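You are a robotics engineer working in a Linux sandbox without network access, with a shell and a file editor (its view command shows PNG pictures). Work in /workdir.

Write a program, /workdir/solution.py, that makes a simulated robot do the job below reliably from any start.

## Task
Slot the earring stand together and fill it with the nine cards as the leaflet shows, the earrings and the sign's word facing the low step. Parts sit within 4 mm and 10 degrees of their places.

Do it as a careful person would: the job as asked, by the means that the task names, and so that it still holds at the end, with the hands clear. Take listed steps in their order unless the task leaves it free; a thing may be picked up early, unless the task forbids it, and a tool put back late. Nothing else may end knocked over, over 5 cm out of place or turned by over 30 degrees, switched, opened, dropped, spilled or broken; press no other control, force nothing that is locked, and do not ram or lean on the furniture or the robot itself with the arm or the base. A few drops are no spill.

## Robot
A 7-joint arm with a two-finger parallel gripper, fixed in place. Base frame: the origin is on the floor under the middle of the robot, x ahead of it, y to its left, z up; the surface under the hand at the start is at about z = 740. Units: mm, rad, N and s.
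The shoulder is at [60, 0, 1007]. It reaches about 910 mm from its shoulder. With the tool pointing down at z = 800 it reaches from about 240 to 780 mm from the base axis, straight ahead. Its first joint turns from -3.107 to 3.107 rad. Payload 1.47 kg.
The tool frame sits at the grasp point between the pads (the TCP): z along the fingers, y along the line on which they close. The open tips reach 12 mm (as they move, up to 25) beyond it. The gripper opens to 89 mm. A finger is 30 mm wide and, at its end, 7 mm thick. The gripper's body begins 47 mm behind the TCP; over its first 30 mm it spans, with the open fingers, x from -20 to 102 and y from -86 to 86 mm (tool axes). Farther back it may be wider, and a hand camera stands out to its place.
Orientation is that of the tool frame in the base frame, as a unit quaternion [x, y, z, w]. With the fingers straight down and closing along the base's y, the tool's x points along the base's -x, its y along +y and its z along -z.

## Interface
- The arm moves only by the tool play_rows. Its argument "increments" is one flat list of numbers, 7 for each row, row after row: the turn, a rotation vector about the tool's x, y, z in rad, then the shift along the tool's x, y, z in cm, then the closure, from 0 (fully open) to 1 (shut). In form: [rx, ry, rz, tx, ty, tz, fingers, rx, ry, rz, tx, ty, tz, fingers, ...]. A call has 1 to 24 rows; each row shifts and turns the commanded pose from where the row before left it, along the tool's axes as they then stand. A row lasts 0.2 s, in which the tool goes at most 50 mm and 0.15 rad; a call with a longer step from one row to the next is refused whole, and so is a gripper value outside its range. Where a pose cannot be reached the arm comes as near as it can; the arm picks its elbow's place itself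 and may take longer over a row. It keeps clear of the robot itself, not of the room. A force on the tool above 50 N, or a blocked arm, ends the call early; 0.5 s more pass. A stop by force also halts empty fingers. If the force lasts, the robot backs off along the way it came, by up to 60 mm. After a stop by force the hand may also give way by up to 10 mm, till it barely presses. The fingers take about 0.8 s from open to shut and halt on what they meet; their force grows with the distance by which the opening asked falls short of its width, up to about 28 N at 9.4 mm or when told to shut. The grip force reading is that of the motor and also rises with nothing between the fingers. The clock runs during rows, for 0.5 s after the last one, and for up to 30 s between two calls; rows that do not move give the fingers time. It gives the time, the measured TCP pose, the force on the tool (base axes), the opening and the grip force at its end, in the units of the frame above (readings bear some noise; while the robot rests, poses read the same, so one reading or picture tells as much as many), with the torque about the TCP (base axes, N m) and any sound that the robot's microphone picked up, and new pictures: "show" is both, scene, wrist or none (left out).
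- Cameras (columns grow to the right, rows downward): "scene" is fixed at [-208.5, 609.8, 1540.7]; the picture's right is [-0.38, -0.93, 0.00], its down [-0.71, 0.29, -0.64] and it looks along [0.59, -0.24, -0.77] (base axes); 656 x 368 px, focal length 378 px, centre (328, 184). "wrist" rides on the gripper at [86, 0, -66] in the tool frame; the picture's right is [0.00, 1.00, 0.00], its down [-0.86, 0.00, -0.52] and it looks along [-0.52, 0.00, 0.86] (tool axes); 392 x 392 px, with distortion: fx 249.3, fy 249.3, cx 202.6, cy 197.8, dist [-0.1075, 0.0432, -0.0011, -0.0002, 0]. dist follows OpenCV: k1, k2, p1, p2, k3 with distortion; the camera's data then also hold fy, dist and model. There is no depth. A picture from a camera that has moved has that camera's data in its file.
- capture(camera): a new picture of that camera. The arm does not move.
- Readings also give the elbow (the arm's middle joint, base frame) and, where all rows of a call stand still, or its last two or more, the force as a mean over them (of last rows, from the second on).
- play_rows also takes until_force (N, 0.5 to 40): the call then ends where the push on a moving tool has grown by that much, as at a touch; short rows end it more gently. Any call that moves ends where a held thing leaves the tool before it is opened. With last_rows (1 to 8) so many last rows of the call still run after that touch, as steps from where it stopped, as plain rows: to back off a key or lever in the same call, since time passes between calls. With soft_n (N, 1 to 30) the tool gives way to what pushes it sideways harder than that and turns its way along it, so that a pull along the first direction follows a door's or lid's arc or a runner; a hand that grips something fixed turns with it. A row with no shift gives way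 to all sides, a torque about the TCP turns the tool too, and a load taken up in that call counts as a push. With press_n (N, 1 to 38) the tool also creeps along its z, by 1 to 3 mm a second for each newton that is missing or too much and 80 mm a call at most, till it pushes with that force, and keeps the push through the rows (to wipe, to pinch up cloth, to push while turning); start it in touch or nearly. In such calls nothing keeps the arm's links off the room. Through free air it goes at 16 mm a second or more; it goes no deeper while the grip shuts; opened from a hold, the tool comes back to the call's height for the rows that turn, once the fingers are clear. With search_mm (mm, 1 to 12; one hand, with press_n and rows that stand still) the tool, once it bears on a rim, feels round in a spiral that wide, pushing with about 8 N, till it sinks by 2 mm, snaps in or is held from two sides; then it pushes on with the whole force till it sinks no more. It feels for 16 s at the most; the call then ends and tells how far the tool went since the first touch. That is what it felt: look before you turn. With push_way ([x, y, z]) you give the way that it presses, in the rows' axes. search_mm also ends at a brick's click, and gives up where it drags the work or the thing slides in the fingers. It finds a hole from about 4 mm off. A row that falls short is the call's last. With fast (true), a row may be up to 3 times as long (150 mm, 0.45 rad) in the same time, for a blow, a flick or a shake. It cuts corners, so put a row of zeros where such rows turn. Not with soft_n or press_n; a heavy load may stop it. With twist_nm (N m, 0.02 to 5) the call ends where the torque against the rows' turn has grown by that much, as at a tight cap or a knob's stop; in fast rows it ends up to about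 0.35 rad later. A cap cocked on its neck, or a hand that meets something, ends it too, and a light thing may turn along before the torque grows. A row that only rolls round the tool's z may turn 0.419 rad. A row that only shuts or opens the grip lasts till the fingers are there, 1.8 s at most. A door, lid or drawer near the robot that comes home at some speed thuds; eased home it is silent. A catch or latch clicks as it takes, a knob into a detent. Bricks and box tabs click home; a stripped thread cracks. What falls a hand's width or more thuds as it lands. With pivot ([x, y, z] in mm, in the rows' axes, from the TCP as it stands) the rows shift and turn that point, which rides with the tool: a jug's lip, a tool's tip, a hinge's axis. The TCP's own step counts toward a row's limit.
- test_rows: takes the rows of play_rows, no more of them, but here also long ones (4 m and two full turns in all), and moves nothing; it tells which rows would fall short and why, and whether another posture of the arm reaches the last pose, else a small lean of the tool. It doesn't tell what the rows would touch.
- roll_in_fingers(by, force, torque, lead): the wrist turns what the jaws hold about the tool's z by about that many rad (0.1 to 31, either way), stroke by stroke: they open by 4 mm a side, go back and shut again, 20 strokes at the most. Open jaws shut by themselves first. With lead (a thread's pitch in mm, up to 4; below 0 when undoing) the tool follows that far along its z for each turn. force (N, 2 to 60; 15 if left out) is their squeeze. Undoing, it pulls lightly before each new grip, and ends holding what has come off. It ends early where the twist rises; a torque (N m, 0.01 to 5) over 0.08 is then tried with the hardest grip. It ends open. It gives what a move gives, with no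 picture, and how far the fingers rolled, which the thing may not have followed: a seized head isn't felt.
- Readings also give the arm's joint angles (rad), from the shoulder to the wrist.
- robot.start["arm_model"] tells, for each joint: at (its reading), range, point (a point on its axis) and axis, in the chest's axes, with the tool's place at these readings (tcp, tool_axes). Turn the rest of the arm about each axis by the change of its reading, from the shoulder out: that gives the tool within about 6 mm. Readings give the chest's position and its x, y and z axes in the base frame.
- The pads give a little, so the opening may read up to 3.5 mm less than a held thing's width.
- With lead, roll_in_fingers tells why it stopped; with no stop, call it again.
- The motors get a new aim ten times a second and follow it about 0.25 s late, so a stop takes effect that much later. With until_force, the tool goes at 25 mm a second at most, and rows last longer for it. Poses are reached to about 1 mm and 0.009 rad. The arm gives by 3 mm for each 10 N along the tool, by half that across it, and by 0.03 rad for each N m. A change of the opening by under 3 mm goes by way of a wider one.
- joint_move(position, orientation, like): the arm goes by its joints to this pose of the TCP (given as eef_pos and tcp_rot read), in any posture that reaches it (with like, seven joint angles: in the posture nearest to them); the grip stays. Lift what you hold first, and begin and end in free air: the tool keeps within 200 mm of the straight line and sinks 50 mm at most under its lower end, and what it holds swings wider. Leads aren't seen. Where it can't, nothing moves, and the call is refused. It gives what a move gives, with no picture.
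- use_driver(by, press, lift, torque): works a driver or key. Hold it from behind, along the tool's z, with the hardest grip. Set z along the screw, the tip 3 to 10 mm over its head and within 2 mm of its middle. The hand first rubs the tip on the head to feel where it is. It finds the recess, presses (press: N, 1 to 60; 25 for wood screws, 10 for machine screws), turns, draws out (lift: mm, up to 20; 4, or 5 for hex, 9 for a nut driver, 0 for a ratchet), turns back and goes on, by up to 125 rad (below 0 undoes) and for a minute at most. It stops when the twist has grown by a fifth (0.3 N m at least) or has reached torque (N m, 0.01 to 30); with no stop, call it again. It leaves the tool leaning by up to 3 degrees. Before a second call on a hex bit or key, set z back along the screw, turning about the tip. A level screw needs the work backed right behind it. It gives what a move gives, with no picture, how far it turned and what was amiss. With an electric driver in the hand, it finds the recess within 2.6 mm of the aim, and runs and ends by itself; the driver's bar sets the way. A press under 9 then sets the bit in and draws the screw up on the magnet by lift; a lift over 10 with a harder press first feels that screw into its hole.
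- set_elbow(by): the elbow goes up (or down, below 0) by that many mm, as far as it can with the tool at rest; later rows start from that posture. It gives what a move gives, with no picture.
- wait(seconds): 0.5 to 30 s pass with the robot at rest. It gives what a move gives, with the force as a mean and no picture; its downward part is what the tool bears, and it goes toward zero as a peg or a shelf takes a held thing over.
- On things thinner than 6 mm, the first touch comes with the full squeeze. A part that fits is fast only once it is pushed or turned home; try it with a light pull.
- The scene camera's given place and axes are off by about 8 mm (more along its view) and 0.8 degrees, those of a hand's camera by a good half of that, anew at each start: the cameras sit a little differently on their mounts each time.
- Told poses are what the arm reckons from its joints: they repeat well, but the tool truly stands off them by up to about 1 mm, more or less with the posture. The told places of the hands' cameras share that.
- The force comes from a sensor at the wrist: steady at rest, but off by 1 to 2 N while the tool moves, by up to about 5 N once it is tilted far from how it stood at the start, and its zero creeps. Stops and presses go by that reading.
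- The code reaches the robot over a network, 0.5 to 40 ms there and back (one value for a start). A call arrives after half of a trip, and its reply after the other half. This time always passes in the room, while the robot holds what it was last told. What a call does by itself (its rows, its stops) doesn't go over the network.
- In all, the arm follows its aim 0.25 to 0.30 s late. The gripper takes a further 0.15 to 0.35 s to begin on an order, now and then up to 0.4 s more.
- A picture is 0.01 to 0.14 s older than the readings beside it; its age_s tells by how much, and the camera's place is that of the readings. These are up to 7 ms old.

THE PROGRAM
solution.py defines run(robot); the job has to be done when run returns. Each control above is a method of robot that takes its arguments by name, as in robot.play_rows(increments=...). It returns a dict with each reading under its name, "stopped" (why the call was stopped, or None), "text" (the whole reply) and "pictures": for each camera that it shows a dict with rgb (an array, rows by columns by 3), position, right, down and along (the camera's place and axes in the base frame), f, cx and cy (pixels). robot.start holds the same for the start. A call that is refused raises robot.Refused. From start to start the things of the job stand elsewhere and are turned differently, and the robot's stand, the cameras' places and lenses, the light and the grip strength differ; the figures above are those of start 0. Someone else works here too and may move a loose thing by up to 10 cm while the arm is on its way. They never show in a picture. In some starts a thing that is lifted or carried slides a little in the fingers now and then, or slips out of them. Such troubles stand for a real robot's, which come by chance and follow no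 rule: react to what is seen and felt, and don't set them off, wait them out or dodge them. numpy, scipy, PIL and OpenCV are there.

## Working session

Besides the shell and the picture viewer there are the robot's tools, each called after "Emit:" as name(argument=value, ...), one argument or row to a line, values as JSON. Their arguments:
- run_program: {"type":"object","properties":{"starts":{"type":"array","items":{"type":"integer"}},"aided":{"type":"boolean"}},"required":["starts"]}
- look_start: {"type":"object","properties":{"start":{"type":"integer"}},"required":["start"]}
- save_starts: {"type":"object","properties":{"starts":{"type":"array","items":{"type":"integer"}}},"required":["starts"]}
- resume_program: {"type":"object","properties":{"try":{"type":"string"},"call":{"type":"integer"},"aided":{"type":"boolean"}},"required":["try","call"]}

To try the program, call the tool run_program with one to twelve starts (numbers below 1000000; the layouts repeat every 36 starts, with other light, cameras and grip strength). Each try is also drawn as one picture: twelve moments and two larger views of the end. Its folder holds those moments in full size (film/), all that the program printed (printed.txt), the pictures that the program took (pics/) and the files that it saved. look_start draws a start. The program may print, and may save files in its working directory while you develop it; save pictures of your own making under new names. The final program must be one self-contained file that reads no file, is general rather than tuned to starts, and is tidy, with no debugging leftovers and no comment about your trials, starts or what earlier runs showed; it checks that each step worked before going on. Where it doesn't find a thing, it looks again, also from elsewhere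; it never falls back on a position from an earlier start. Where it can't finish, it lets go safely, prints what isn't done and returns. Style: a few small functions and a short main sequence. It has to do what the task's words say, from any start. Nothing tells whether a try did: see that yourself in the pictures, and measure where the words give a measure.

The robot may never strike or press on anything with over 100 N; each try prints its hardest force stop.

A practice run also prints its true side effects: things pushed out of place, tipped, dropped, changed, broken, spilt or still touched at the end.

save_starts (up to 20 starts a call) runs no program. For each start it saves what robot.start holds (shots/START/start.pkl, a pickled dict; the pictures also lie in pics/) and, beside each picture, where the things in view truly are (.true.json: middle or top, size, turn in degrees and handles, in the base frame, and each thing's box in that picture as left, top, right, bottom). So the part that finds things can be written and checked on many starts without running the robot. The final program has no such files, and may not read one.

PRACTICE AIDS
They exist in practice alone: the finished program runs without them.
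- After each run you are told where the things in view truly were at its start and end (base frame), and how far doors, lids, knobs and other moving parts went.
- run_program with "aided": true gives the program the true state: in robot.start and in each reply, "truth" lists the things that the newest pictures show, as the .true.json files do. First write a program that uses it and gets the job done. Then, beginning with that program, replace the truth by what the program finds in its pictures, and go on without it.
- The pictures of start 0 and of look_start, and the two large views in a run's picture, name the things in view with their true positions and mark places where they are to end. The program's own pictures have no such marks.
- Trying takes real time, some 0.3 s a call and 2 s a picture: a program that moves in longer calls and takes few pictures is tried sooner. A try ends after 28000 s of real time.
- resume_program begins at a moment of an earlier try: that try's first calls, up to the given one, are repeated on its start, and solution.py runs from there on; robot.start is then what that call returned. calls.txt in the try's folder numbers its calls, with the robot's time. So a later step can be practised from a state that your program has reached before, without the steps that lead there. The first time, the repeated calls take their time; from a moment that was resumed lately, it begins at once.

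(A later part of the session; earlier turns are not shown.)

View /workdir/tmp/v.png

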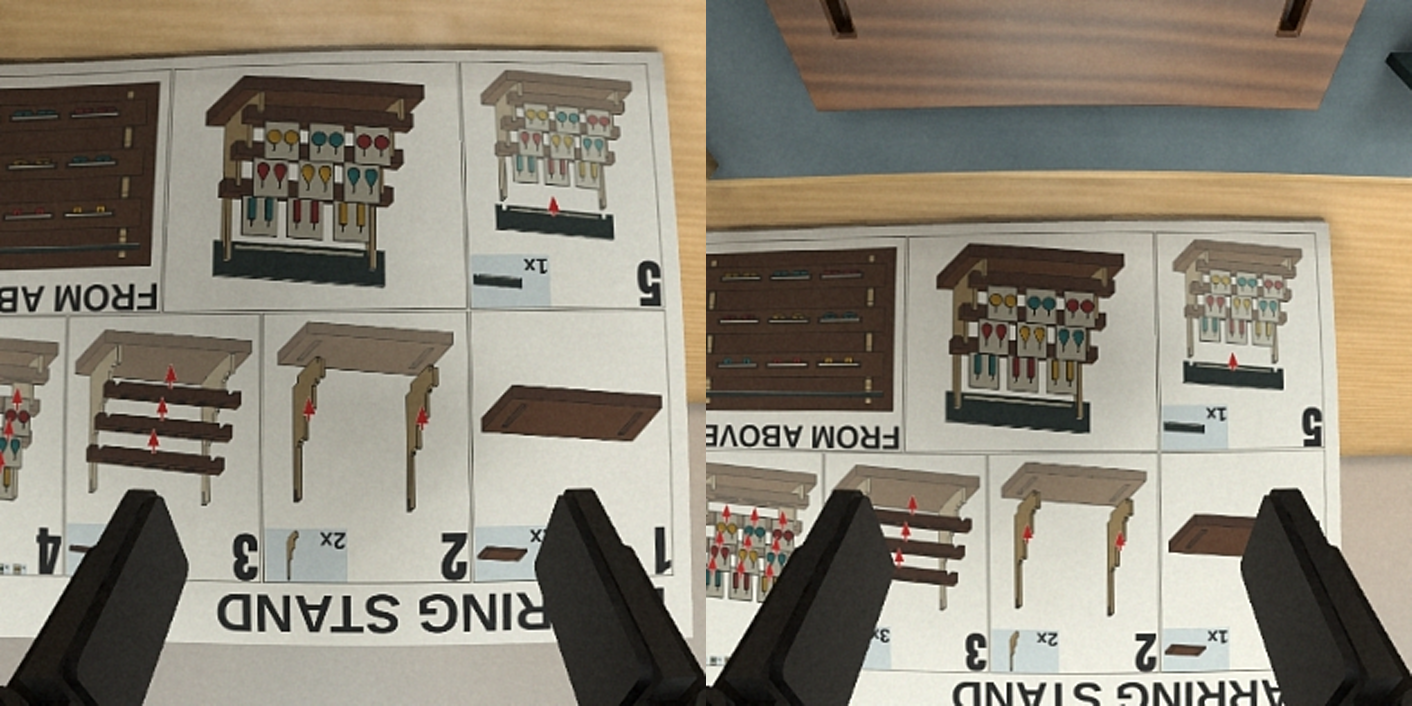

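```bash
cd /workdir && wc -l src/*.py && cat src/a_geom.py src/b_vision.py
```

```text
  243 src/a_geom.py
  192 src/b_vision.py
  190 src/c_search.py
  124 src/d_arm.py
  108 src/e_bench.py
  220 src/f_survey.py
  456 src/g_hand.py
 1533 total
"""Slot the earring stand together and fill it with the nine cards (mm, rad, N).

Every part is found by fitting its outline to the hand camera's pictures. Poses are
4x4 matrices in the base frame. A part's own x is its length, y its thickness, z up.
"""
import itertools
from dataclasses import dataclass, replace

import cv2
import numpy as np
from scipy.optimize import least_squares, linear_sum_assignment
from scipy.spatial.transform import Rotation

# The leaflet's plan: one row for each rail from the low step up, left to right.
LEAFLET = [["red disc", "teal disc", "yellow disc"],
           ["teal drop", "yellow drop", "red drop"],
           ["yellow bar", "red bar", "teal bar"]]
SIDE_X = 85.0
SEATS = [(-52.0, 22.0), (-8.0, 56.0), (36.0, 90.0)]
CARD_X = [-54.0, 0.0, 54.0]
POST_NOTCH = (64.8, 157.3)
TABLE, BOARD_THICKNESS = 740.0, 12.0


class Trouble(Exception):
    """A step did not work."""


# ---------------------------------------------------------------- geometry

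def pose(shift=(0, 0, 0), turn=(0, 0, 0)):
    T = np.eye(4)
    T[:3, :3] = cv2.Rodrigues(np.array(turn, float))[0]
    T[:3, 3] = shift
    return T


def turned(x=0.0, y=0.0, z=0.0):
    return pose(turn=(x, y, z))


def raised(T, height):
    return pose((0, 0, height)) @ T


def levelled(T):
    return pose(T[:3, 3], (0, 0, np.arctan2(T[1, 0], T[0, 0])))


def inv(T):
    return np.linalg.inv(T)


def apply(T, points):
    return np.asarray(points, float) @ T[:3, :3].T + T[:3, 3]


def twist(T):
    """Shift and rotation vector of a pose."""
    return np.r_[T[:3, 3], Rotation.from_matrix(T[:3, :3]).as_rotvec()]


def untwist(x):
    return pose(x[:3], x[3:6])


def unit(v):
    return v / np.maximum(np.linalg.norm(v, axis=-1, keepdims=True), 1e-9)


def wrap(angle):
    return (angle + np.pi) % (2 * np.pi) - np.pi


def outline_edges(outline, half, step):
    """Samples (point, tangent, two face normals) on the edges of an x-z outline, y = +-half."""
    corners = np.array([(x, 0, z) for x, z in outline], float)
    tangents = unit(np.roll(corners, -1, 0) - corners)
    normals = np.cross([0, 1, 0], tangents)
    across = np.array([0.0, 1.0, 0.0])
    edges = []
    for i, corner in enumerate(corners):
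        length = np.linalg.norm(corners[(i + 1) % len(corners)] - corner)
        for s, side in itertools.product(spread(length, step), (across, -across)):
            edges.append([corner + s * tangents[i] + half * side, tangents[i], normals[i], side])
        for s in spread(2 * half, step):
            edges.append([corner + (s - half) * across, across, normals[i - 1], normals[i]])
    return np.array(edges)


def spread(length, step):
    """Sample places along an edge; short edges are sampled more densely."""
    count = int(max(length / step, min(length / 1.5, 6), 2))
    return (np.arange(count) + 1) * length / (count + 1)


def box_edges(box, step):
    x0, x1, y0, y1, z0, z1 = box
    edges = outline_edges([(x0, z0), (x1, z0), (x1, z1), (x0, z1)], (y1 - y0) / 2, step)
    edges[:, 0, 1] += (y0 + y1) / 2
    return edges


def rim_edges(x, y, z, half_x, half_y, step):
    """Samples round a rectangle that is drawn on an upward face."""
    edges = box_edges((x - half_x, x + half_x, y - half_y, y + half_y, z - 1, z), step)
    edges = edges[edges[:, 0, 2] > z - 1e-6]
    edges[:, 2:] = (0, 0, 1)
    return edges


class Shape:
    """Edge samples for seeing a thing, and boxes (x0, x1, y0, y1, z0, z1) that fill it.

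    tone tells how it mostly differs from its background: lighter, redder, yellower.
    """

    def __init__(self, edges, boxes, tone=(0, 0, 0)):
        self.edges, self.tone = np.concatenate(edges), unit(np.array(tone, float))
        self.boxes = np.array(boxes, float)
        self.corners = np.array([c for b in self.boxes
                                 for c in itertools.product(b[:2], b[2:4], b[4:])])
        self.plate = self.boxes[self.boxes[:, 3] > 0]
        self.middle = self.edges[:, 0].mean(0)
        spans = np.var(self.edges[:, 0], 0)
        self.levers = np.sqrt(spans.sum() - spans)


def flat_shape(columns, half, step, marks=(), extra=(), tone=(0, 0, 0)):
    """A shape made of adjoining upright columns (x0, x1, bottom, top)."""
    under = [p for x0, x1, z, _ in columns for p in ((x0, z), (x1, z))]
    over = [p for x0, x1, _, z in columns for p in ((x0, z), (x1, z))]
    ring = under + over[::-1]
    outline = [p for p in ring if ring.count(p) == 1]
    boxes = [(x0, x1, -half, half, z0, z1) for x0, x1, z0, z1 in columns]
    return Shape([outline_edges(outline, half, step), *marks], boxes + list(extra), tone)


def notched(bottom, top, depth):
    xs = [-100, -SIDE_X - 3.4, -SIDE_X + 3.4, SIDE_X - 3.4, SIDE_X + 3.4, 100]
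    return [(xs[i], xs[i + 1], bottom + depth * (i % 2), top) for i in range(5)]


BASE = flat_shape([(-110, 110, -18, 0)], 80, 6,
                  [rim_edges(x, 0, 0, 4.7, 51.7, 12) for x in (-SIDE_X, SIDE_X)])
SIDE = flat_shape([(-72, -64.4, 0, 27), (-64.4, -50, 0, 22), (-50, -39.6, -11.5, 22),
                   (-39.6, -25.5, -11.5, 27), (-25.5, -20.4, -11.5, 61), (-20.4, 4.4, -11.5, 56),
                   (4.4, 18.5, -11.5, 61), (18.5, 23.6, -11.5, 95), (23.6, 48.4, -11.5, 90),
                   (48.4, 50, -11.5, 95), (50, 55.8, 0, 95), (55.8, 62.4, 0, 173.5),
                   (62.4, 67.2, 0, 157.3), (67.2, 73.7, 0, 173.5)], 3, 6, tone=(0.4, 0, 1))
SIDE_FOOT = Shape([SIDE.edges[SIDE.edges[:, 0, 2] < 45]], SIDE.boxes, SIDE.tone)
RAIL = flat_shape(notched(-9, 9, 6), 12, 6, [rim_edges(x, 0, 9, 22.9, 2.8, 6) for x in CARD_X])
SIGN = flat_shape(notched(0, 42, 8), 2, 6, tone=(-0.6, -1, 0))
CARD = flat_shape([(-21, 21, 0, 56)], 1, 3, extra=[(-19, 19, -6, -1, 13, 38)], tone=(1, 0, -0.8))

# The board's own frame lies on its mat, under the middle of the base as it is laid out.
CARD_HOLDERS = [(x, y) for y in (-150, -95, -40) for x in (-312, -250, -188)]
SIDE_HOLDERS = [(200, 52), (290, 52)]
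SIGN_HOLDER = (-240, 65)
HOLDERS = ([(-345, -155, y - 12, y + 12, 0, 14) for y in (-150, -95, -40)]
           + [(x - 12, x + 12, y - 62, y + 62, 0, 14) for x, y in SIDE_HOLDERS]
           + [(x - 8, x + 8, 53, 77, 0, 14) for x in (-295, -185)])
BOARD = Shape([rim_edges(0, -25, 0, 354, 149, 10)] + [box_edges(b, 10) for b in HOLDERS[:5]],
              [(-360, 360, -180, 130, -BOARD_THICKNESS, 0)] + HOLDERS)


class Part:
    """A thing with its pose and, for the stand's parts, its place on the base and what bears it."""

    def __init__(self, name, shape, place=None, supports=()):
        self.name, self.shape, self.place, self.supports = name, shape, place, supports
        self.pose, self.seated, self.last_seen, self.face_seen = None, False, None, True


def joined(parts):
    """The shape of these parts when each is in its place."""
    edges, boxes = [], []
    for part in parts:
        edges.append(part.shape.edges @ part.place[:3, :3].T)
        edges[-1][:, 0] += part.place[:3, 3]
        ends = np.stack([apply(part.place, part.shape.boxes[:, k::2]) for k in (0, 1)], 2)
        boxes.extend(np.sort(ends).reshape(-1, 6))
    return Shape(edges, boxes)


def solids(T, boxes):
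    """Boxes in the base frame, as rows of middle, half size and the three axes."""
    boxes = np.asarray(boxes, float)
    low, high = boxes[:, ::2], boxes[:, 1::2]
    axes = np.broadcast_to(T[:3, :3].T, (len(boxes), 3, 3))
    return np.concatenate([apply(T, (low + high) / 2)[:, None], (high - low)[:, None] / 2, axes], 1)


def solids_of(parts):
    return np.concatenate([np.zeros((0, 5, 3))]
                          + [solids(p.pose, p.shape.boxes) for p in parts if p.pose is not None])


def clearance(ones, others, enough=30.0):
    """The least gap between two sets of solids along their separating axes."""
    reach = [np.einsum("nk,nkj->nj", s[:, 1], np.abs(s[:, 2:])) for s in (ones, others)]
    apart = np.abs(ones[:, None, 0] - others[None, :, 0]) - reach[0][:, None] - reach[1][None]
    i, j = np.nonzero(apart.max(2) < enough)
    if not len(i):
        return enough
    a, b = ones[i], others[j]
    crossed = np.cross(a[:, 2:, None], b[:, None, 2:]).reshape(-1, 9, 3)
    axes = np.concatenate([a[:, 2:], b[:, 2:], unit(crossed + 1e-6)], 1)
    gaps = np.abs(axes @ (a[:, 0] - b[:, 0])[..., None])
    for s in (a, b):
        gaps -= np.abs(axes @ s[:, 2:].transpose(0, 2, 1)) @ s[:, 1, :, None]
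    return min(enough, gaps.max(1).min())


def crossings(points, eye, blocks):
    """Where the lines from the eye (0) to the points (1) enter and leave each solid."""
    axes = blocks[:, 2:]
    start = np.einsum("bkj,bj->bk", axes, eye - blocks[:, 0])[:, :, None]
    rays = axes @ (points - eye).T + 1e-9
    half = blocks[:, 1, :, None]
    first, second = (-half - start) / rays, (half - start) / rays
    return np.maximum(np.minimum(first, second).max(1), 0), np.minimum(np.maximum(first, second).min(1), 1)


def hidden(points, eye, blocks):
    """Which points have a solid between them and the eye."""
    enter, leave = crossings(points, eye, blocks)
    return np.maximum(leave - enter, 0).sum(0) * np.linalg.norm(points - eye, axis=1) > 0.9


def fingertip(width):
    """How far the tips reach beyond the TCP at this opening."""
    return np.sqrt(55 ** 2 - (width / 2 - 9) ** 2) - 30.5


def finger_boxes(width, margin=0.0):
    tip, inner = fingertip(width), width / 2
    boxes = [(-16, 16, inner, inner + 7, tip - 16, tip), (-16, 16, inner, inner + 12, tip - 39, tip - 16),
             (-19, 19, inner + 1, inner + 24, tip - 54, tip - 39), (-19, 19, inner + 5, inner + 42, -90, tip - 54)]
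    boxes = np.array(boxes) + margin * np.array([-1, 1, 0, 1, -1, 1])
    return np.r_[boxes, boxes[:, [0, 1, 3, 2, 4, 5]] * [1, 1, -1, -1, 1, 1]]


# ---------------------------------------------------------------- seeing

FAR = 2000.0


class View:
    """One picture with its camera; mount corrects the camera's told place."""

    def __init__(self, picture, mount=np.eye(4), tool=None, width=0.0):
        axes = np.stack([picture[k] for k in ("right", "down", "along")], 1)
        self.told = pose(picture["position"], Rotation.from_matrix(axes).as_rotvec())
        self.pose = self.told @ mount
        self.focal = np.array([picture["f"], picture.get("fy", picture["f"])])
        self.centre = np.array([picture["cx"], picture["cy"]]) - 0.5
        self.dist = np.array(picture.get("dist", np.zeros(5)), float)
        self.rgb = picture["rgb"].astype(np.float32)
        self.tool = tool
        self.fingers = solids_of([]) if tool is None else solids(tool, finger_boxes(width, 1.5))
        r, g, b = np.moveaxis(np.log(self.rgb + 40), 2, 0)
        colour = cv2.GaussianBlur(np.dstack([r - g, g - b]), (0, 0), 0.6)
        self.tones = np.dstack([(r + g + b) / 3, 2.2 * colour])

    def pixels(self, local):
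        """Pixels of points that are given in the camera's frame."""
        x, y = np.moveaxis(np.clip(local[..., :2] / np.maximum(local[..., 2:], 1), -3, 3), -1, 0)
        k1, k2, p1, p2, k3 = self.dist
        r2 = x * x + y * y
        scale = 1 + r2 * (k1 + r2 * (k2 + r2 * k3))
        bent = np.stack([x * scale + 2 * p1 * x * y + p2 * (r2 + 2 * x * x),
                         y * scale + 2 * p2 * x * y + p1 * (r2 + 2 * y * y)], -1)
        return bent * self.focal + self.centre

    def project(self, points):
        return self.pixels(apply(inv(self.pose), points))

    def inside(self, uv, margin=3):
        return ((uv > margin) & (uv < np.array(self.rgb.shape[1::-1]) - 1 - margin)).all(-1)

    def sees(self, points, blocks):
        seen = self.inside(self.project(points))
        seen[seen] = ~hidden(points[seen], self.pose[:3, 3], np.r_[blocks, self.fingers])
        return seen

    def depths(self, blocks):
        """How far ahead the nearest solid is at each pixel, up to FAR."""
        size = self.rgb.shape[1::-1]
        uv = np.dstack(np.meshgrid(*(np.arange(0.5, n, 2) for n in size)))
        rays = cv2.undistortPoints((uv.reshape(-1, 1, 2) - self.centre) / self.focal, np.eye(3), self.dist)[:, 0]
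        enter, leave = crossings(apply(self.pose, FAR * np.c_[rays, np.ones(len(rays))]), self.pose[:3, 3], blocks)
        depth = FAR * np.where(leave > enter, enter, 1).min(0, initial=1)
        return cv2.resize(depth.reshape(uv.shape[:2]).astype(np.float32), size, interpolation=cv2.INTER_NEAREST)


def sample(image, uv, method=cv2.INTER_LINEAR):
    return cv2.remap(image, uv.astype(np.float32), None, method, borderMode=cv2.BORDER_REPLICATE)


class Trace:
    """The visible edge samples of a shape in a view, and the contrast found across each."""

    STEP = 0.5

    def __init__(self, view, shape, T, blocks, reach):
        edges = shape.edges
        points = apply(T, edges[:, 0])
        sight = unit(view.pose[:3, 3] - points) @ T[:3, :3]
        facing = np.einsum("nkj,nj->nk", edges[:, 2:], sight)
        keep = (facing.max(1) > 0.02) & (np.abs(np.sum(edges[:, 1] * sight, 1)) < 0.99)
        keep[keep] = view.sees(points[keep], np.r_[blocks, solids(T, shape.boxes)])
        self.view, self.local, self.points = view, edges[keep, 0], points[keep]
        rim = facing[keep].min(1) < 0.02
        self.weight = np.where(rim, 1.0, 0.4)
        self.uv = view.project(self.points)
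        self.along = unit(view.project(self.points + 0.2 * edges[keep, 1] @ T[:3, :3].T) - self.uv)
        self.normal = self.along[:, ::-1] * [1, -1]
        outward = view.project(self.points + 0.2 * edges[keep, 2:].sum(1) @ T[:3, :3].T) - self.uv
        self.rise = np.outer(-np.sign(np.sum(outward * self.normal, 1)) * rim, shape.tone)
        self.offsets = np.arange(-reach, reach + 0.1, self.STEP)
        self.contrast = self.profiles() if keep.any() else np.zeros((0, len(self.offsets)))

    def profiles(self):
        across = np.r_[self.offsets[0] - self.STEP, self.offsets, self.offsets[-1] + self.STEP]
        line = self.uv[:, None] + across[:, None] * self.normal[:, None]
        tones = sum(sample(self.view.tones, line + s * self.along[:, None], cv2.INTER_CUBIC)
                    for s in (-0.9, 0, 0.9)) / 3
        change = tones[:, 2:] - tones[:, :-2]
        likely = np.clip(1 + 2 * np.einsum("nkj,nj->nk", unit(change), self.rise), 0.1, 1)
        return np.linalg.norm(change, axis=2) * likely

    def jacobian(self, frame):
        """How many pixels each sample moves across its edge for a small twist of the frame."""
        axes = frame[:3, :3].T
        moves = [*axes, *(np.cross(axis, self.points - frame[:3, 3]) for axis in axes)]
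        return np.stack([np.sum((self.view.project(self.points + 1e-4 * m) - self.uv) * self.normal, 1)
                         for m in moves], 1) * 1e4

    def peaks(self, width):
        """Offset and trust of the likeliest edge near each sample."""
        c = self.contrast
        is_peak = (c[:, 1:-1] >= c[:, :-2]) & (c[:, 1:-1] > c[:, 2:])
        merit = is_peak * np.sqrt(c[:, 1:-1]) * np.exp(-0.5 * (self.offsets[1:-1] / width) ** 2)
        rows, k = np.arange(len(c)), merit.argmax(1) + 1
        left, top, right = c[rows, k - 1], c[rows, k], c[rows, k + 1]
        fine = np.clip(0.5 * (left - right) / np.minimum(left - 2 * top + right, -1e-6), -0.5, 0.5)
        return self.offsets[k] + fine * self.STEP, strength(top) * is_peak[rows, k - 1]


def strength(contrast):
    return contrast ** 2 / (contrast ** 2 + 0.09 ** 2)


def best_shift(traces, frame, sigma, sharpness):
    """Random search for the twist that lays most samples on edges."""
    J = np.concatenate([t.jacobian(frame) for t in traces]) * sigma / Trace.STEP
    weight = np.concatenate([t.weight for t in traces])
    contrast = np.concatenate([t.contrast for t in traces]).astype(np.float32)
    table = contrast / (contrast + 0.15)
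    if sharpness > 15:
        table = 3 * strength(contrast) * (contrast >= cv2.dilate(contrast, np.ones((1, 3))))
    rows, size = np.arange(len(table))[:, None], table.shape[1]
    random = np.random.default_rng(sharpness)
    tries = random.normal(size=(2000, 6)) * np.linspace(0, 1.4, 2000)[:, None]
    for blur in np.geomspace(np.clip(size / sharpness, 1.5, 7), 1.3, 6):
        smooth = cv2.GaussianBlur(table, (0, 1), blur)
        index = np.clip(np.rint(J @ tries.T + size // 2), 0, size - 1).astype(int)
        merit = weight @ smooth[rows, index] / weight.sum() - 0.003 * np.sum(tries ** 2, 1)
        best = tries[np.argsort(-merit)[:30]]
        step = np.linalg.cholesky(inv(J.T @ J / len(J) / (0.7 * blur) ** 2 + 5 * np.eye(6)))
        tries = np.r_[best, np.repeat(best, 20, 0) + random.normal(size=(600, 6)) @ step.T]
    return best[0] * sigma


def polish(shape, T, guess, views, blocks, sigma, joint):
    """Draw the samples onto the nearest edges. Gives the pose, its score and its way from the guess."""
    for width in (2.0, 1.5, 1.3):
        traces = [Trace(v, shape, T, blocks, 4) for v in views]
        J = np.concatenate([t.jacobian(T @ joint) for t in traces])
        offset, trust = np.concatenate([t.peaks(width) for t in traces], 1)
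        weight = np.concatenate([t.weight for t in traces])
        drift, step = twist(inv(guess @ joint) @ T @ joint), np.zeros(6)
        for _ in range(5):
            w = weight * trust / (1 + ((offset - J @ step) / (0.45 * width)) ** 2)
            step = np.linalg.solve(J.T * w @ J + np.diag(sigma ** -2), J.T @ (w * offset) - drift / sigma ** 2)
        T = T @ joint @ untwist(step) @ inv(joint)
    on_edge = trust * np.exp(-0.5 * ((offset - J @ step) / 0.8) ** 2)
    return T, weight @ on_edge / (weight.sum() + 2), np.sum(((drift + step) / sigma) ** 2)


def fit(shape, guess, views, blocks, sigma, pivot=(0, 0, 0)):
    """Refine a pose that is known to within sigma (a twist about the part's point pivot).

    Gives the pose and the share of its visible outline that lies on edges.
    """
    sigma, joint = np.array(sigma, float), pose(pivot)
    traces = [Trace(v, shape, guess, blocks, 1) for v in views]
    views = [t.view for t in traces if len(t.uv) > 5]
    if not views:
        return guess, 0.0
    sway = np.concatenate([np.linalg.norm(t.jacobian(guess @ joint) * sigma, axis=1) for t in traces])
    reach = int(np.clip(2.5 * np.percentile(sway, 95) + 3, 4, 60))
    traces = [Trace(v, shape, guess, blocks, reach) for v in views]
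    starts = [guess @ joint @ untwist(best_shift(traces, guess @ joint, sigma, sharpness)) @ inv(joint)
              for sharpness in (14, 20, 30)]
    return max((polish(shape, T, guess, views, blocks, sigma, joint) for T in starts),
               key=lambda result: result[1] - 0.002 * result[2])[:2]


def best_fit(shape, guesses, *options):
    return max((fit(shape, guess, *options) for guess in guesses), key=lambda result: result[1])


def calibrate(sightings, parts):
    """The camera's mount and the level poses of the parts that best explain the sightings."""
    traces = [(parts.index(part), Trace(view, part.shape, T, blocks, 4)) for part, view, T, blocks in sightings]
    found = [trace.peaks(1.3) for _, trace in traces]
    scale = np.array([8] * 3 + [0.012] * 3 + [30, 30, 3, 0.1] * len(parts))

    def unpack(x):
        x = x * scale
        return untwist(x), [p.pose @ pose(v[:3], (0, 0, v[3])) for p, v in zip(parts, x[6:].reshape(-1, 4))]

    def errors(x):
        (mount, poses), rows = unpack(x), [x]
        for (k, trace), (offset, trust) in zip(traces, found):
            uv = trace.view.pixels(apply(inv(trace.view.told @ mount) @ poses[k], trace.local))
            rows.append((np.sum((uv - trace.uv) * trace.normal, 1) - offset) * trust * trace.weight)
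        return np.concatenate(rows)

    rough = least_squares(errors, np.zeros(len(scale)), loss="soft_l1").x
    return unpack(least_squares(errors, rough, loss="cauchy", f_scale=0.6).x)
```

```bash
cd /workdir && cat src/c_search.py src/d_arm.py
```

```text
def grid(frame, extent, cell):
    x, y = np.meshgrid(np.arange(*extent[:2], cell), np.arange(*extent[2:], cell))
    return apply(frame, np.dstack([x, y, 0 * x]))


def ground_map(views, frame, extent, cell, measure, blocks):
    """The mean of measure(view) over a grid in the frame's x-y plane; NaN where nothing sees it."""
    points = grid(frame, extent, cell)
    total = count = 0
    for view in views:
        seen = np.array([view.sees(row, blocks) for row in points])
        total, count = total + seen * sample(measure(view), view.project(points)), count + seen
    return np.where(count > 0, total / np.maximum(count, 1), np.nan).astype(np.float32)


def best_places(values, extent, cell, pattern, radius, headings, count):
    """Poses in the map's plane at which pattern(x, y) matches the map best, best first."""
    x, y = np.meshgrid(*[np.arange(-(radius // cell), radius // cell + 1) * cell] * 2)
    best, heading = np.full(values.shape, -np.inf, np.float32), np.zeros(values.shape)
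    for angle in headings:
        c, s = np.cos(angle), np.sin(angle)
        kernel = pattern(c * x + s * y, c * y - s * x).astype(np.float32)
        merit = cv2.filter2D(np.nan_to_num(values), -1, kernel / np.abs(kernel).sum(),
                             borderType=cv2.BORDER_CONSTANT)
        heading[merit > best] = angle
        best = np.maximum(best, merit)
    rows, cols = np.nonzero(best >= cv2.dilate(best, np.ones((9, 9))))
    order = np.argsort(-best[rows, cols])[:count]
    return [pose((extent[0] + cell * j, extent[2] + cell * i, 0), (0, 0, heading[i, j]))
            for i, j in zip(rows[order], cols[order])]


def board_guesses(views, height):
    """Likely poses of the board: a blue mat with wood round it and the base in its middle."""
    def blueness(view):
        return np.clip(np.log((view.rgb[..., 2] + 10) / (view.rgb[..., 0] + 10)) + 0.2, -0.25, 0.35)

    def pattern(x, y):
        mat = (abs(x) < 354) & (abs(y + 25) < 149)
        near = (abs(x) < 420) & (y > -215) & (y < 160)
        base = (abs(x) < 110) & (abs(y) < 80)
        cluttered = (abs(x) > 145) & (abs(x) < 345) & ((y < -25) | (abs(x - 245) < 60))
        plus, minus = mat & ~base & ~cluttered, near & ~mat | base
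        return plus / plus.sum() - minus / minus.sum()

    level, extent = pose((0, 0, height)), (-700, 1300, -1200, 1200)
    values = ground_map(views, level, extent, 8, blueness, solids_of([]))
    places = best_places(values, extent, 8, pattern, 480, np.radians(np.arange(0, 360, 3)), 30)
    return [level @ T for T in places if T[:2, 1] @ T[:2, 3] > 200][:2]


def centring(views):
    """The swing of the camera about the distant work that centres the shut fingers."""
    front = pose((16, 0, 0)) @ turned(z=np.pi / 2) @ turned(x=np.pi / 2)
    light = np.max([sample(v.tones[..., 0], v.project(grid(v.tool @ front, (-20, 20.1, -14, 2), 0.2)))
                    for v in views], 0)
    offset = 0.2 * np.mean(np.nonzero(light < (light.min() + light.max()) / 2)[1]) - 20
    return pose((0, 0, 270)) @ turned(y=np.clip(offset, -2.5, 2.5) / 182) @ pose((0, 0, -270))


def mat_colour(view, board):
    uv = view.project(apply(board, [(x, y, 0) for x in range(-330, 340, 15) for y in range(-150, 110, 15)]))
    colours = sample(view.rgb, uv[view.inside(uv)][None])[0] + 1
    bluest = np.argsort(colours[:, 0] / colours[:, 2])[:len(colours) // 2]
    return np.median(colours[bluest], 0)


def log_colours(view, mat):
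    """The picture's log red, green and blue, balanced so that the mat has its usual colour."""
    return np.moveaxis(np.log(cv2.GaussianBlur(view.rgb, (0, 0), 0.8) * (85, 104, 114) / mat + 12), 2, 0)


def walnut(r, g, b):
    return np.clip(((r - g) - 0.45 * (g - b) - 0.12 * np.maximum(g - 4.83, 0) - 0.02) / 0.07, 0, 1)


def patch(length, width):
    """The pattern of a rectangle that stands out from what is round it."""
    def pattern(x, y):
        inner = (abs(x) < length / 2) & (abs(y) < width / 2)
        ring = (abs(x) < length / 2 + 14) & (abs(y) < width / 2 + 14) & ~inner
        return inner / inner.sum() - 0.7 * ring / ring.sum()
    return pattern


COLOURS = {"red": lambda r, g, b: 1.0 * (r - g > 0.45), "teal": lambda r, g, b: 1.0 * (g - r > 0.35),
           "yellow": lambda r, g, b: 1.0 * (g - b > 0.65)}
EARRINGS = {"disc": lambda x, z: np.hypot(x, z - 29) < 8.5,
            "bar": lambda x, z: (abs(x) < 4.3) & (abs(z - 25.5) < 13.5),
            "drop": lambda x, z: (np.hypot(x, z - 23) < 7) | (z > 23) & (abs(x) < 0.42 * (40 - z))}


def front_map(views, shape, T, extent, measure, blocks, proud):
    """What the pictures show just in front of a flat shape, for each mm of its x and z."""
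    front = T @ pose((0, shape.plate[0, 2] - proud, 0), (np.pi / 2, 0, 0))
    facing = [view for view in views if apply(inv(front), view.pose[:3, 3])[2] > 20] or views
    return ground_map(facing, front, extent, 1, measure, np.r_[blocks, solids(T, shape.plate)])


def likeness(name, T, views, mat, blocks):
    """How well the face of the card at T shows the earrings of that name, from 0 to 1."""
    colour, form = name.split()
    shown = front_map(views, CARD, T, (-21, 22, 10, 44),
                      lambda view: COLOURS[colour](*log_colours(view, mat)), blocks, 3.5)
    x, z = np.meshgrid(np.arange(-21, 22), np.arange(10, 44))
    drawn = EARRINGS[form](abs(x) - 10, z)
    return np.nansum(np.minimum(shown, drawn)) / (np.nansum(np.maximum(shown, drawn)) + 10)


def ink(r, g, b):
    return 1.0 * (cv2.morphologyEx(g, cv2.MORPH_BLACKHAT, np.ones((7, 7))) > 0.06)


WORDS = {CARD: ((-15, 16, 46, 54), ink), SIGN: ((-45, 45, 16, 30), lambda r, g, b: 1.0 * (g - r < 0.12))}


def lettering(shape, T, views, mat, blocks):
    """How plainly the pictures show letters where a card or the sign at T has them; 0 if unseen."""
    extent, colour = WORDS[shape]
    shown = front_map(views, shape, T, extent, lambda view: colour(*log_colours(view, mat)), blocks, 0.2)
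    return np.nansum(shown - 0.1) / shown.size


def ramp(value, low, high):
    return np.clip((value - low) / (high - low), 0, 1)


def white(r, g, b):
    plain = ramp(b, 4.7, 4.9) * ramp(abs(r - b + 0.02), 0.16, 0.12)
    earrings = sum(colour(r, g, b) for colour in COLOURS.values()) * (np.maximum(r, g) > 4.7)
    return cv2.medianBlur(np.clip(plain + earrings, 0, 1).astype(np.float32), 5)


def birch(r, g, b):
    return ramp(g - b, 0.06, 0.13) * ramp(r - g - 0.45 * (g - b), 0.08, 0.03)


def green(r, g, b):
    plain = ramp(g - r, 0.02, 0.1) * ramp(2 * g - r - b, 0.13, 0.19)
    return cv2.morphologyEx(cv2.medianBlur(plain.astype(np.float32), 3), cv2.MORPH_CLOSE, np.ones((7, 7)))


def face_points(shape, count):
    """Points spread over a flat shape, from its middle."""
    low, high = shape.corners.min(0), shape.corners.max(0)
    shares = np.c_[(np.arange(count) + 0.5) / count, np.zeros(count), (np.arange(count) * 0.618 + 0.3) % 1]
    points = (low + shares * (high - low)) * (1, 0, 1)
    within = ((points[:, None] >= shape.boxes[:, ::2]) & (points[:, None] <= shape.boxes[:, 1::2])).all(2)
    return points[within.any(1)] - shape.middle


def coverage(points, middles, turns, sights):
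    """How much of the sought colour, less all else, a flat shape covers at each of many poses."""
    axes, total = turns.as_matrix(), 0
    for view, worth, depths in sights:
        local = apply(inv(view.pose), middles[:, None] + points @ axes.transpose(0, 2, 1))
        uv, ahead = view.pixels(local), np.maximum(local[..., 2], 50)
        area = np.abs(np.sum((middles - view.pose[:3, 3]) * axes[..., 1], 1))[:, None] / ahead ** 2
        seen = view.inside(uv) & (ahead < sample(depths, uv, cv2.INTER_NEAREST))
        total = total + np.mean(sample(worth, uv) * seen * area, 1)
    return total


def likely_points(sights, random):
    """The points in space at which the sights agree best on the sought colour, and how well.

    A sight is a view, the worth of its pixels, and the depths of the known things.
    """
    eye = np.mean([view.pose[:3, 3] for view, _, _ in sights], 0)
    points, votes = random.uniform((*eye[:2] - 400, TABLE), (*eye[:2] + 400, TABLE + 190), (50, 20000, 3)), 0
    for view, worth, depths in sights:
        local = apply(inv(view.pose), points)
        uv = view.pixels(local)
        votes = votes + sample(cv2.blur(worth, (15, 15)), uv) * view.inside(uv) * (local[..., 2] < sample(depths, uv))
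    best = points.reshape(-1, 3)[np.argsort(-votes.ravel())[:300]]
    loneliness = np.minimum(np.linalg.norm(best - best[:, None], axis=2), 80).sum(1)
    return best[np.argsort(loneliness)], votes.max()


def cover(shape, sights, starts, random):
    """Breed poses of a flat shape, from these points on, toward the one that covers its colour best."""
    middles, turns = np.resize(starts, (6000, 3)), Rotation.from_quat(random.normal(size=(6000, 4)))
    for step in np.geomspace(10, 0.5, 24):
        merit = coverage(face_points(shape, 90 if step > 3 else 300), middles, turns, sights)
        best = np.resize(np.argsort(-merit)[:int(20 + 10 * step)], 1200)
        moves = random.normal(size=(2, 1200, 3)) * step * np.linspace(0, 1, 1200)[:, None] ** 0.5
        middles, turns = middles[best] + moves[0], turns[best] * Rotation.from_rotvec(moves[1] / shape.levers)
    return pose(middles[0], turns[0].as_rotvec()) @ pose(-shape.middle)


# ---------------------------------------------------------------- moving

DOWN = turned(x=np.pi)
OPEN = 89.0
BODY = [(-24, 24, -50, 50, -95, -68), (-38, 38, -52, 52, -150, -95), (-42, 42, -42, 42, -290, -150),
        (68, 104, -16, 16, -88, -47), (30, 80, -8, 8, -125, -70), (-60, -36, -22, 22, -120, -72)]


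def hand_solids(tool, width):
    return solids(tool, np.r_[finger_boxes(width), BODY])


class Arm:
    """The robot, with a running estimate of its commanded pose (the aim)."""

    def __init__(self, robot):
        self.robot, self.closure, self.mount = robot, 0.0, np.eye(4)
        model = robot.start["arm_model"]
        joints = np.array(model["point"])
        self.shoulder = joints[1] + robot.start["chest position"]
        self.span = np.linalg.norm(joints[3] - joints[1]) + np.linalg.norm(joints[5] - joints[3])
        wrist, axis = model["tcp"] - joints[5], np.array(model["axis"][6])
        self.wrist_back, self.wrist_aside = wrist @ axis, np.linalg.norm(np.cross(wrist, axis))
        self.read(robot.start)
        self.aim, self.doubt = self.pose, 100 * self.SCATTER

    SCATTER = np.diag([0.35] * 3 + [0.003] * 3) ** 2

    def read(self, reply):
        self.pose = pose(reply["eef_pos"], Rotation.from_quat(reply["tcp_rot"]).as_rotvec())
        self.width, self.force = reply["gripper_width"], np.array(reply["force"])
        self.reply = reply

    def track(self, goal):
        """Carry the aim on to the goal, and correct it by the measured pose."""
        back = inv(goal) @ self.aim
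        carry = np.kron(np.eye(2), back[:3, :3])
        carry[:3, 3:] = np.cross(back[:3, 3], back[:3, :3].T).T
        self.doubt = carry @ self.doubt @ carry.T + 0.02 * self.SCATTER
        miss = twist(inv(goal) @ self.pose)
        total = self.doubt + self.SCATTER * (1 + self.force @ self.force)
        if self.reply["stopped"] or miss @ inv(total) @ miss > 60:
            self.aim, self.doubt = self.pose, 25 * self.SCATTER
        else:
            gain = self.doubt @ inv(total)
            self.aim, self.doubt = goal @ untwist(gain @ miss), self.doubt - gain @ self.doubt

    def play(self, path, **options):
        """Go through the poses, one row each. False if the arm was stopped or fell short."""
        for first in range(0, len(path), 24):
            poses = [self.aim] + path[first:first + 24]
            steps = [twist(inv(a) @ b) for a, b in zip(poses, poses[1:])]
            rows = [float(v) for s in steps for v in (*s[3:], *s[:3] / 10, self.closure)]
            self.read(self.robot.play_rows(increments=rows, **options))
            self.track(poses[-1])
            miss = twist(inv(poses[-1]) @ self.aim)
            if self.reply["stopped"] or np.linalg.norm(miss[:3]) > 8 or np.linalg.norm(miss[3:]) > 0.025:
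                return False
        return True

    def heading(self, tool):
        """The tool's bearing from the shoulder, and how far the camera's side is turned from it."""
        out = tool[:2, 3] - self.shoulder[:2]
        bearing = np.arctan2(out[1], out[0])
        return bearing, wrap(np.arctan2(tool[1, 0] + tool[0, 1], tool[0, 0] - tool[1, 1]) - bearing)

    def line(self, start, goal, step):
        """Poses along a straight line that turn the way the last joint allows."""
        h0, h1 = (sum(self.heading(T)) for T in (start, goal))
        upright = turned(z=-h0) @ start
        lean = twist(inv(upright) @ turned(z=-h1) @ goal)[3:]
        shift = goal[:3, 3] - start[:3, 3]
        count = int(max(np.linalg.norm(shift) / step, (abs(h1 - h0) + np.linalg.norm(lean)) / 0.12)) + 1
        path = []
        for s in np.arange(1, count + 1) / count:
            path.append(turned(z=h0 + s * (h1 - h0)) @ upright @ pose(turn=s * lean))
            path[-1][:3, 3] = start[:3, 3] + s * shift
        return path

    def move(self, goal, step=15.0, **options):
        return self.play(self.line(self.aim, goal, step) + [goal], **options)

    def untwine(self):
        """Put the elbow back on top; it drifts aside in the course of the rows."""
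        bearing, turn = self.heading(self.aim)
        try:
            self.read(self.robot.joint_move(position=self.aim[:3, 3].tolist(),
                                            orientation=Rotation.from_matrix(self.aim[:3, :3]).as_quat().tolist(),
                                            like=[bearing, 0.3, 0, 1.7, 0, 1.1, -turn]))
        except self.robot.Refused:
            return
        self.aim, self.doubt = self.pose, 25 * self.SCATTER

    def grip(self, width):
        closure = float(np.clip(1 - width / OPEN, 0, 1))
        if closure != self.closure:
            self.closure = closure
            self.play([self.aim] * 5)

    def stretch(self, tool):
        """The distance from the shoulder to the wrist at this pose."""
        axis = tool[:3, 2]
        out = tool[:3, 3] - self.wrist_back * axis - self.shoulder
        return np.hypot(out @ axis, np.linalg.norm(np.cross(out, axis)) - self.wrist_aside)

    def spare_reach(self, tool):
        stretch = self.stretch(tool)
        return min(self.span - stretch, stretch - 170, 200 * (2.75 - abs(self.heading(tool)[1])))

    def within_reach(self, tool):
        """The pose, drawn toward or pushed from the shoulder as far as is needed."""
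        for _ in range(40):
            stretch = self.stretch(tool)
            excess = stretch - np.clip(stretch, 190, self.span - 12)
            if abs(excess) < 0.1:
                break
            tool = pose(np.r_[-excess * unit(tool[:2, 3] - self.shoulder[:2]), 0]) @ tool
        return tool

    def look(self):
        picture = self.robot.capture(camera="wrist")["pictures"]["wrist"]
        return View(picture, self.mount, self.pose, self.width)
```

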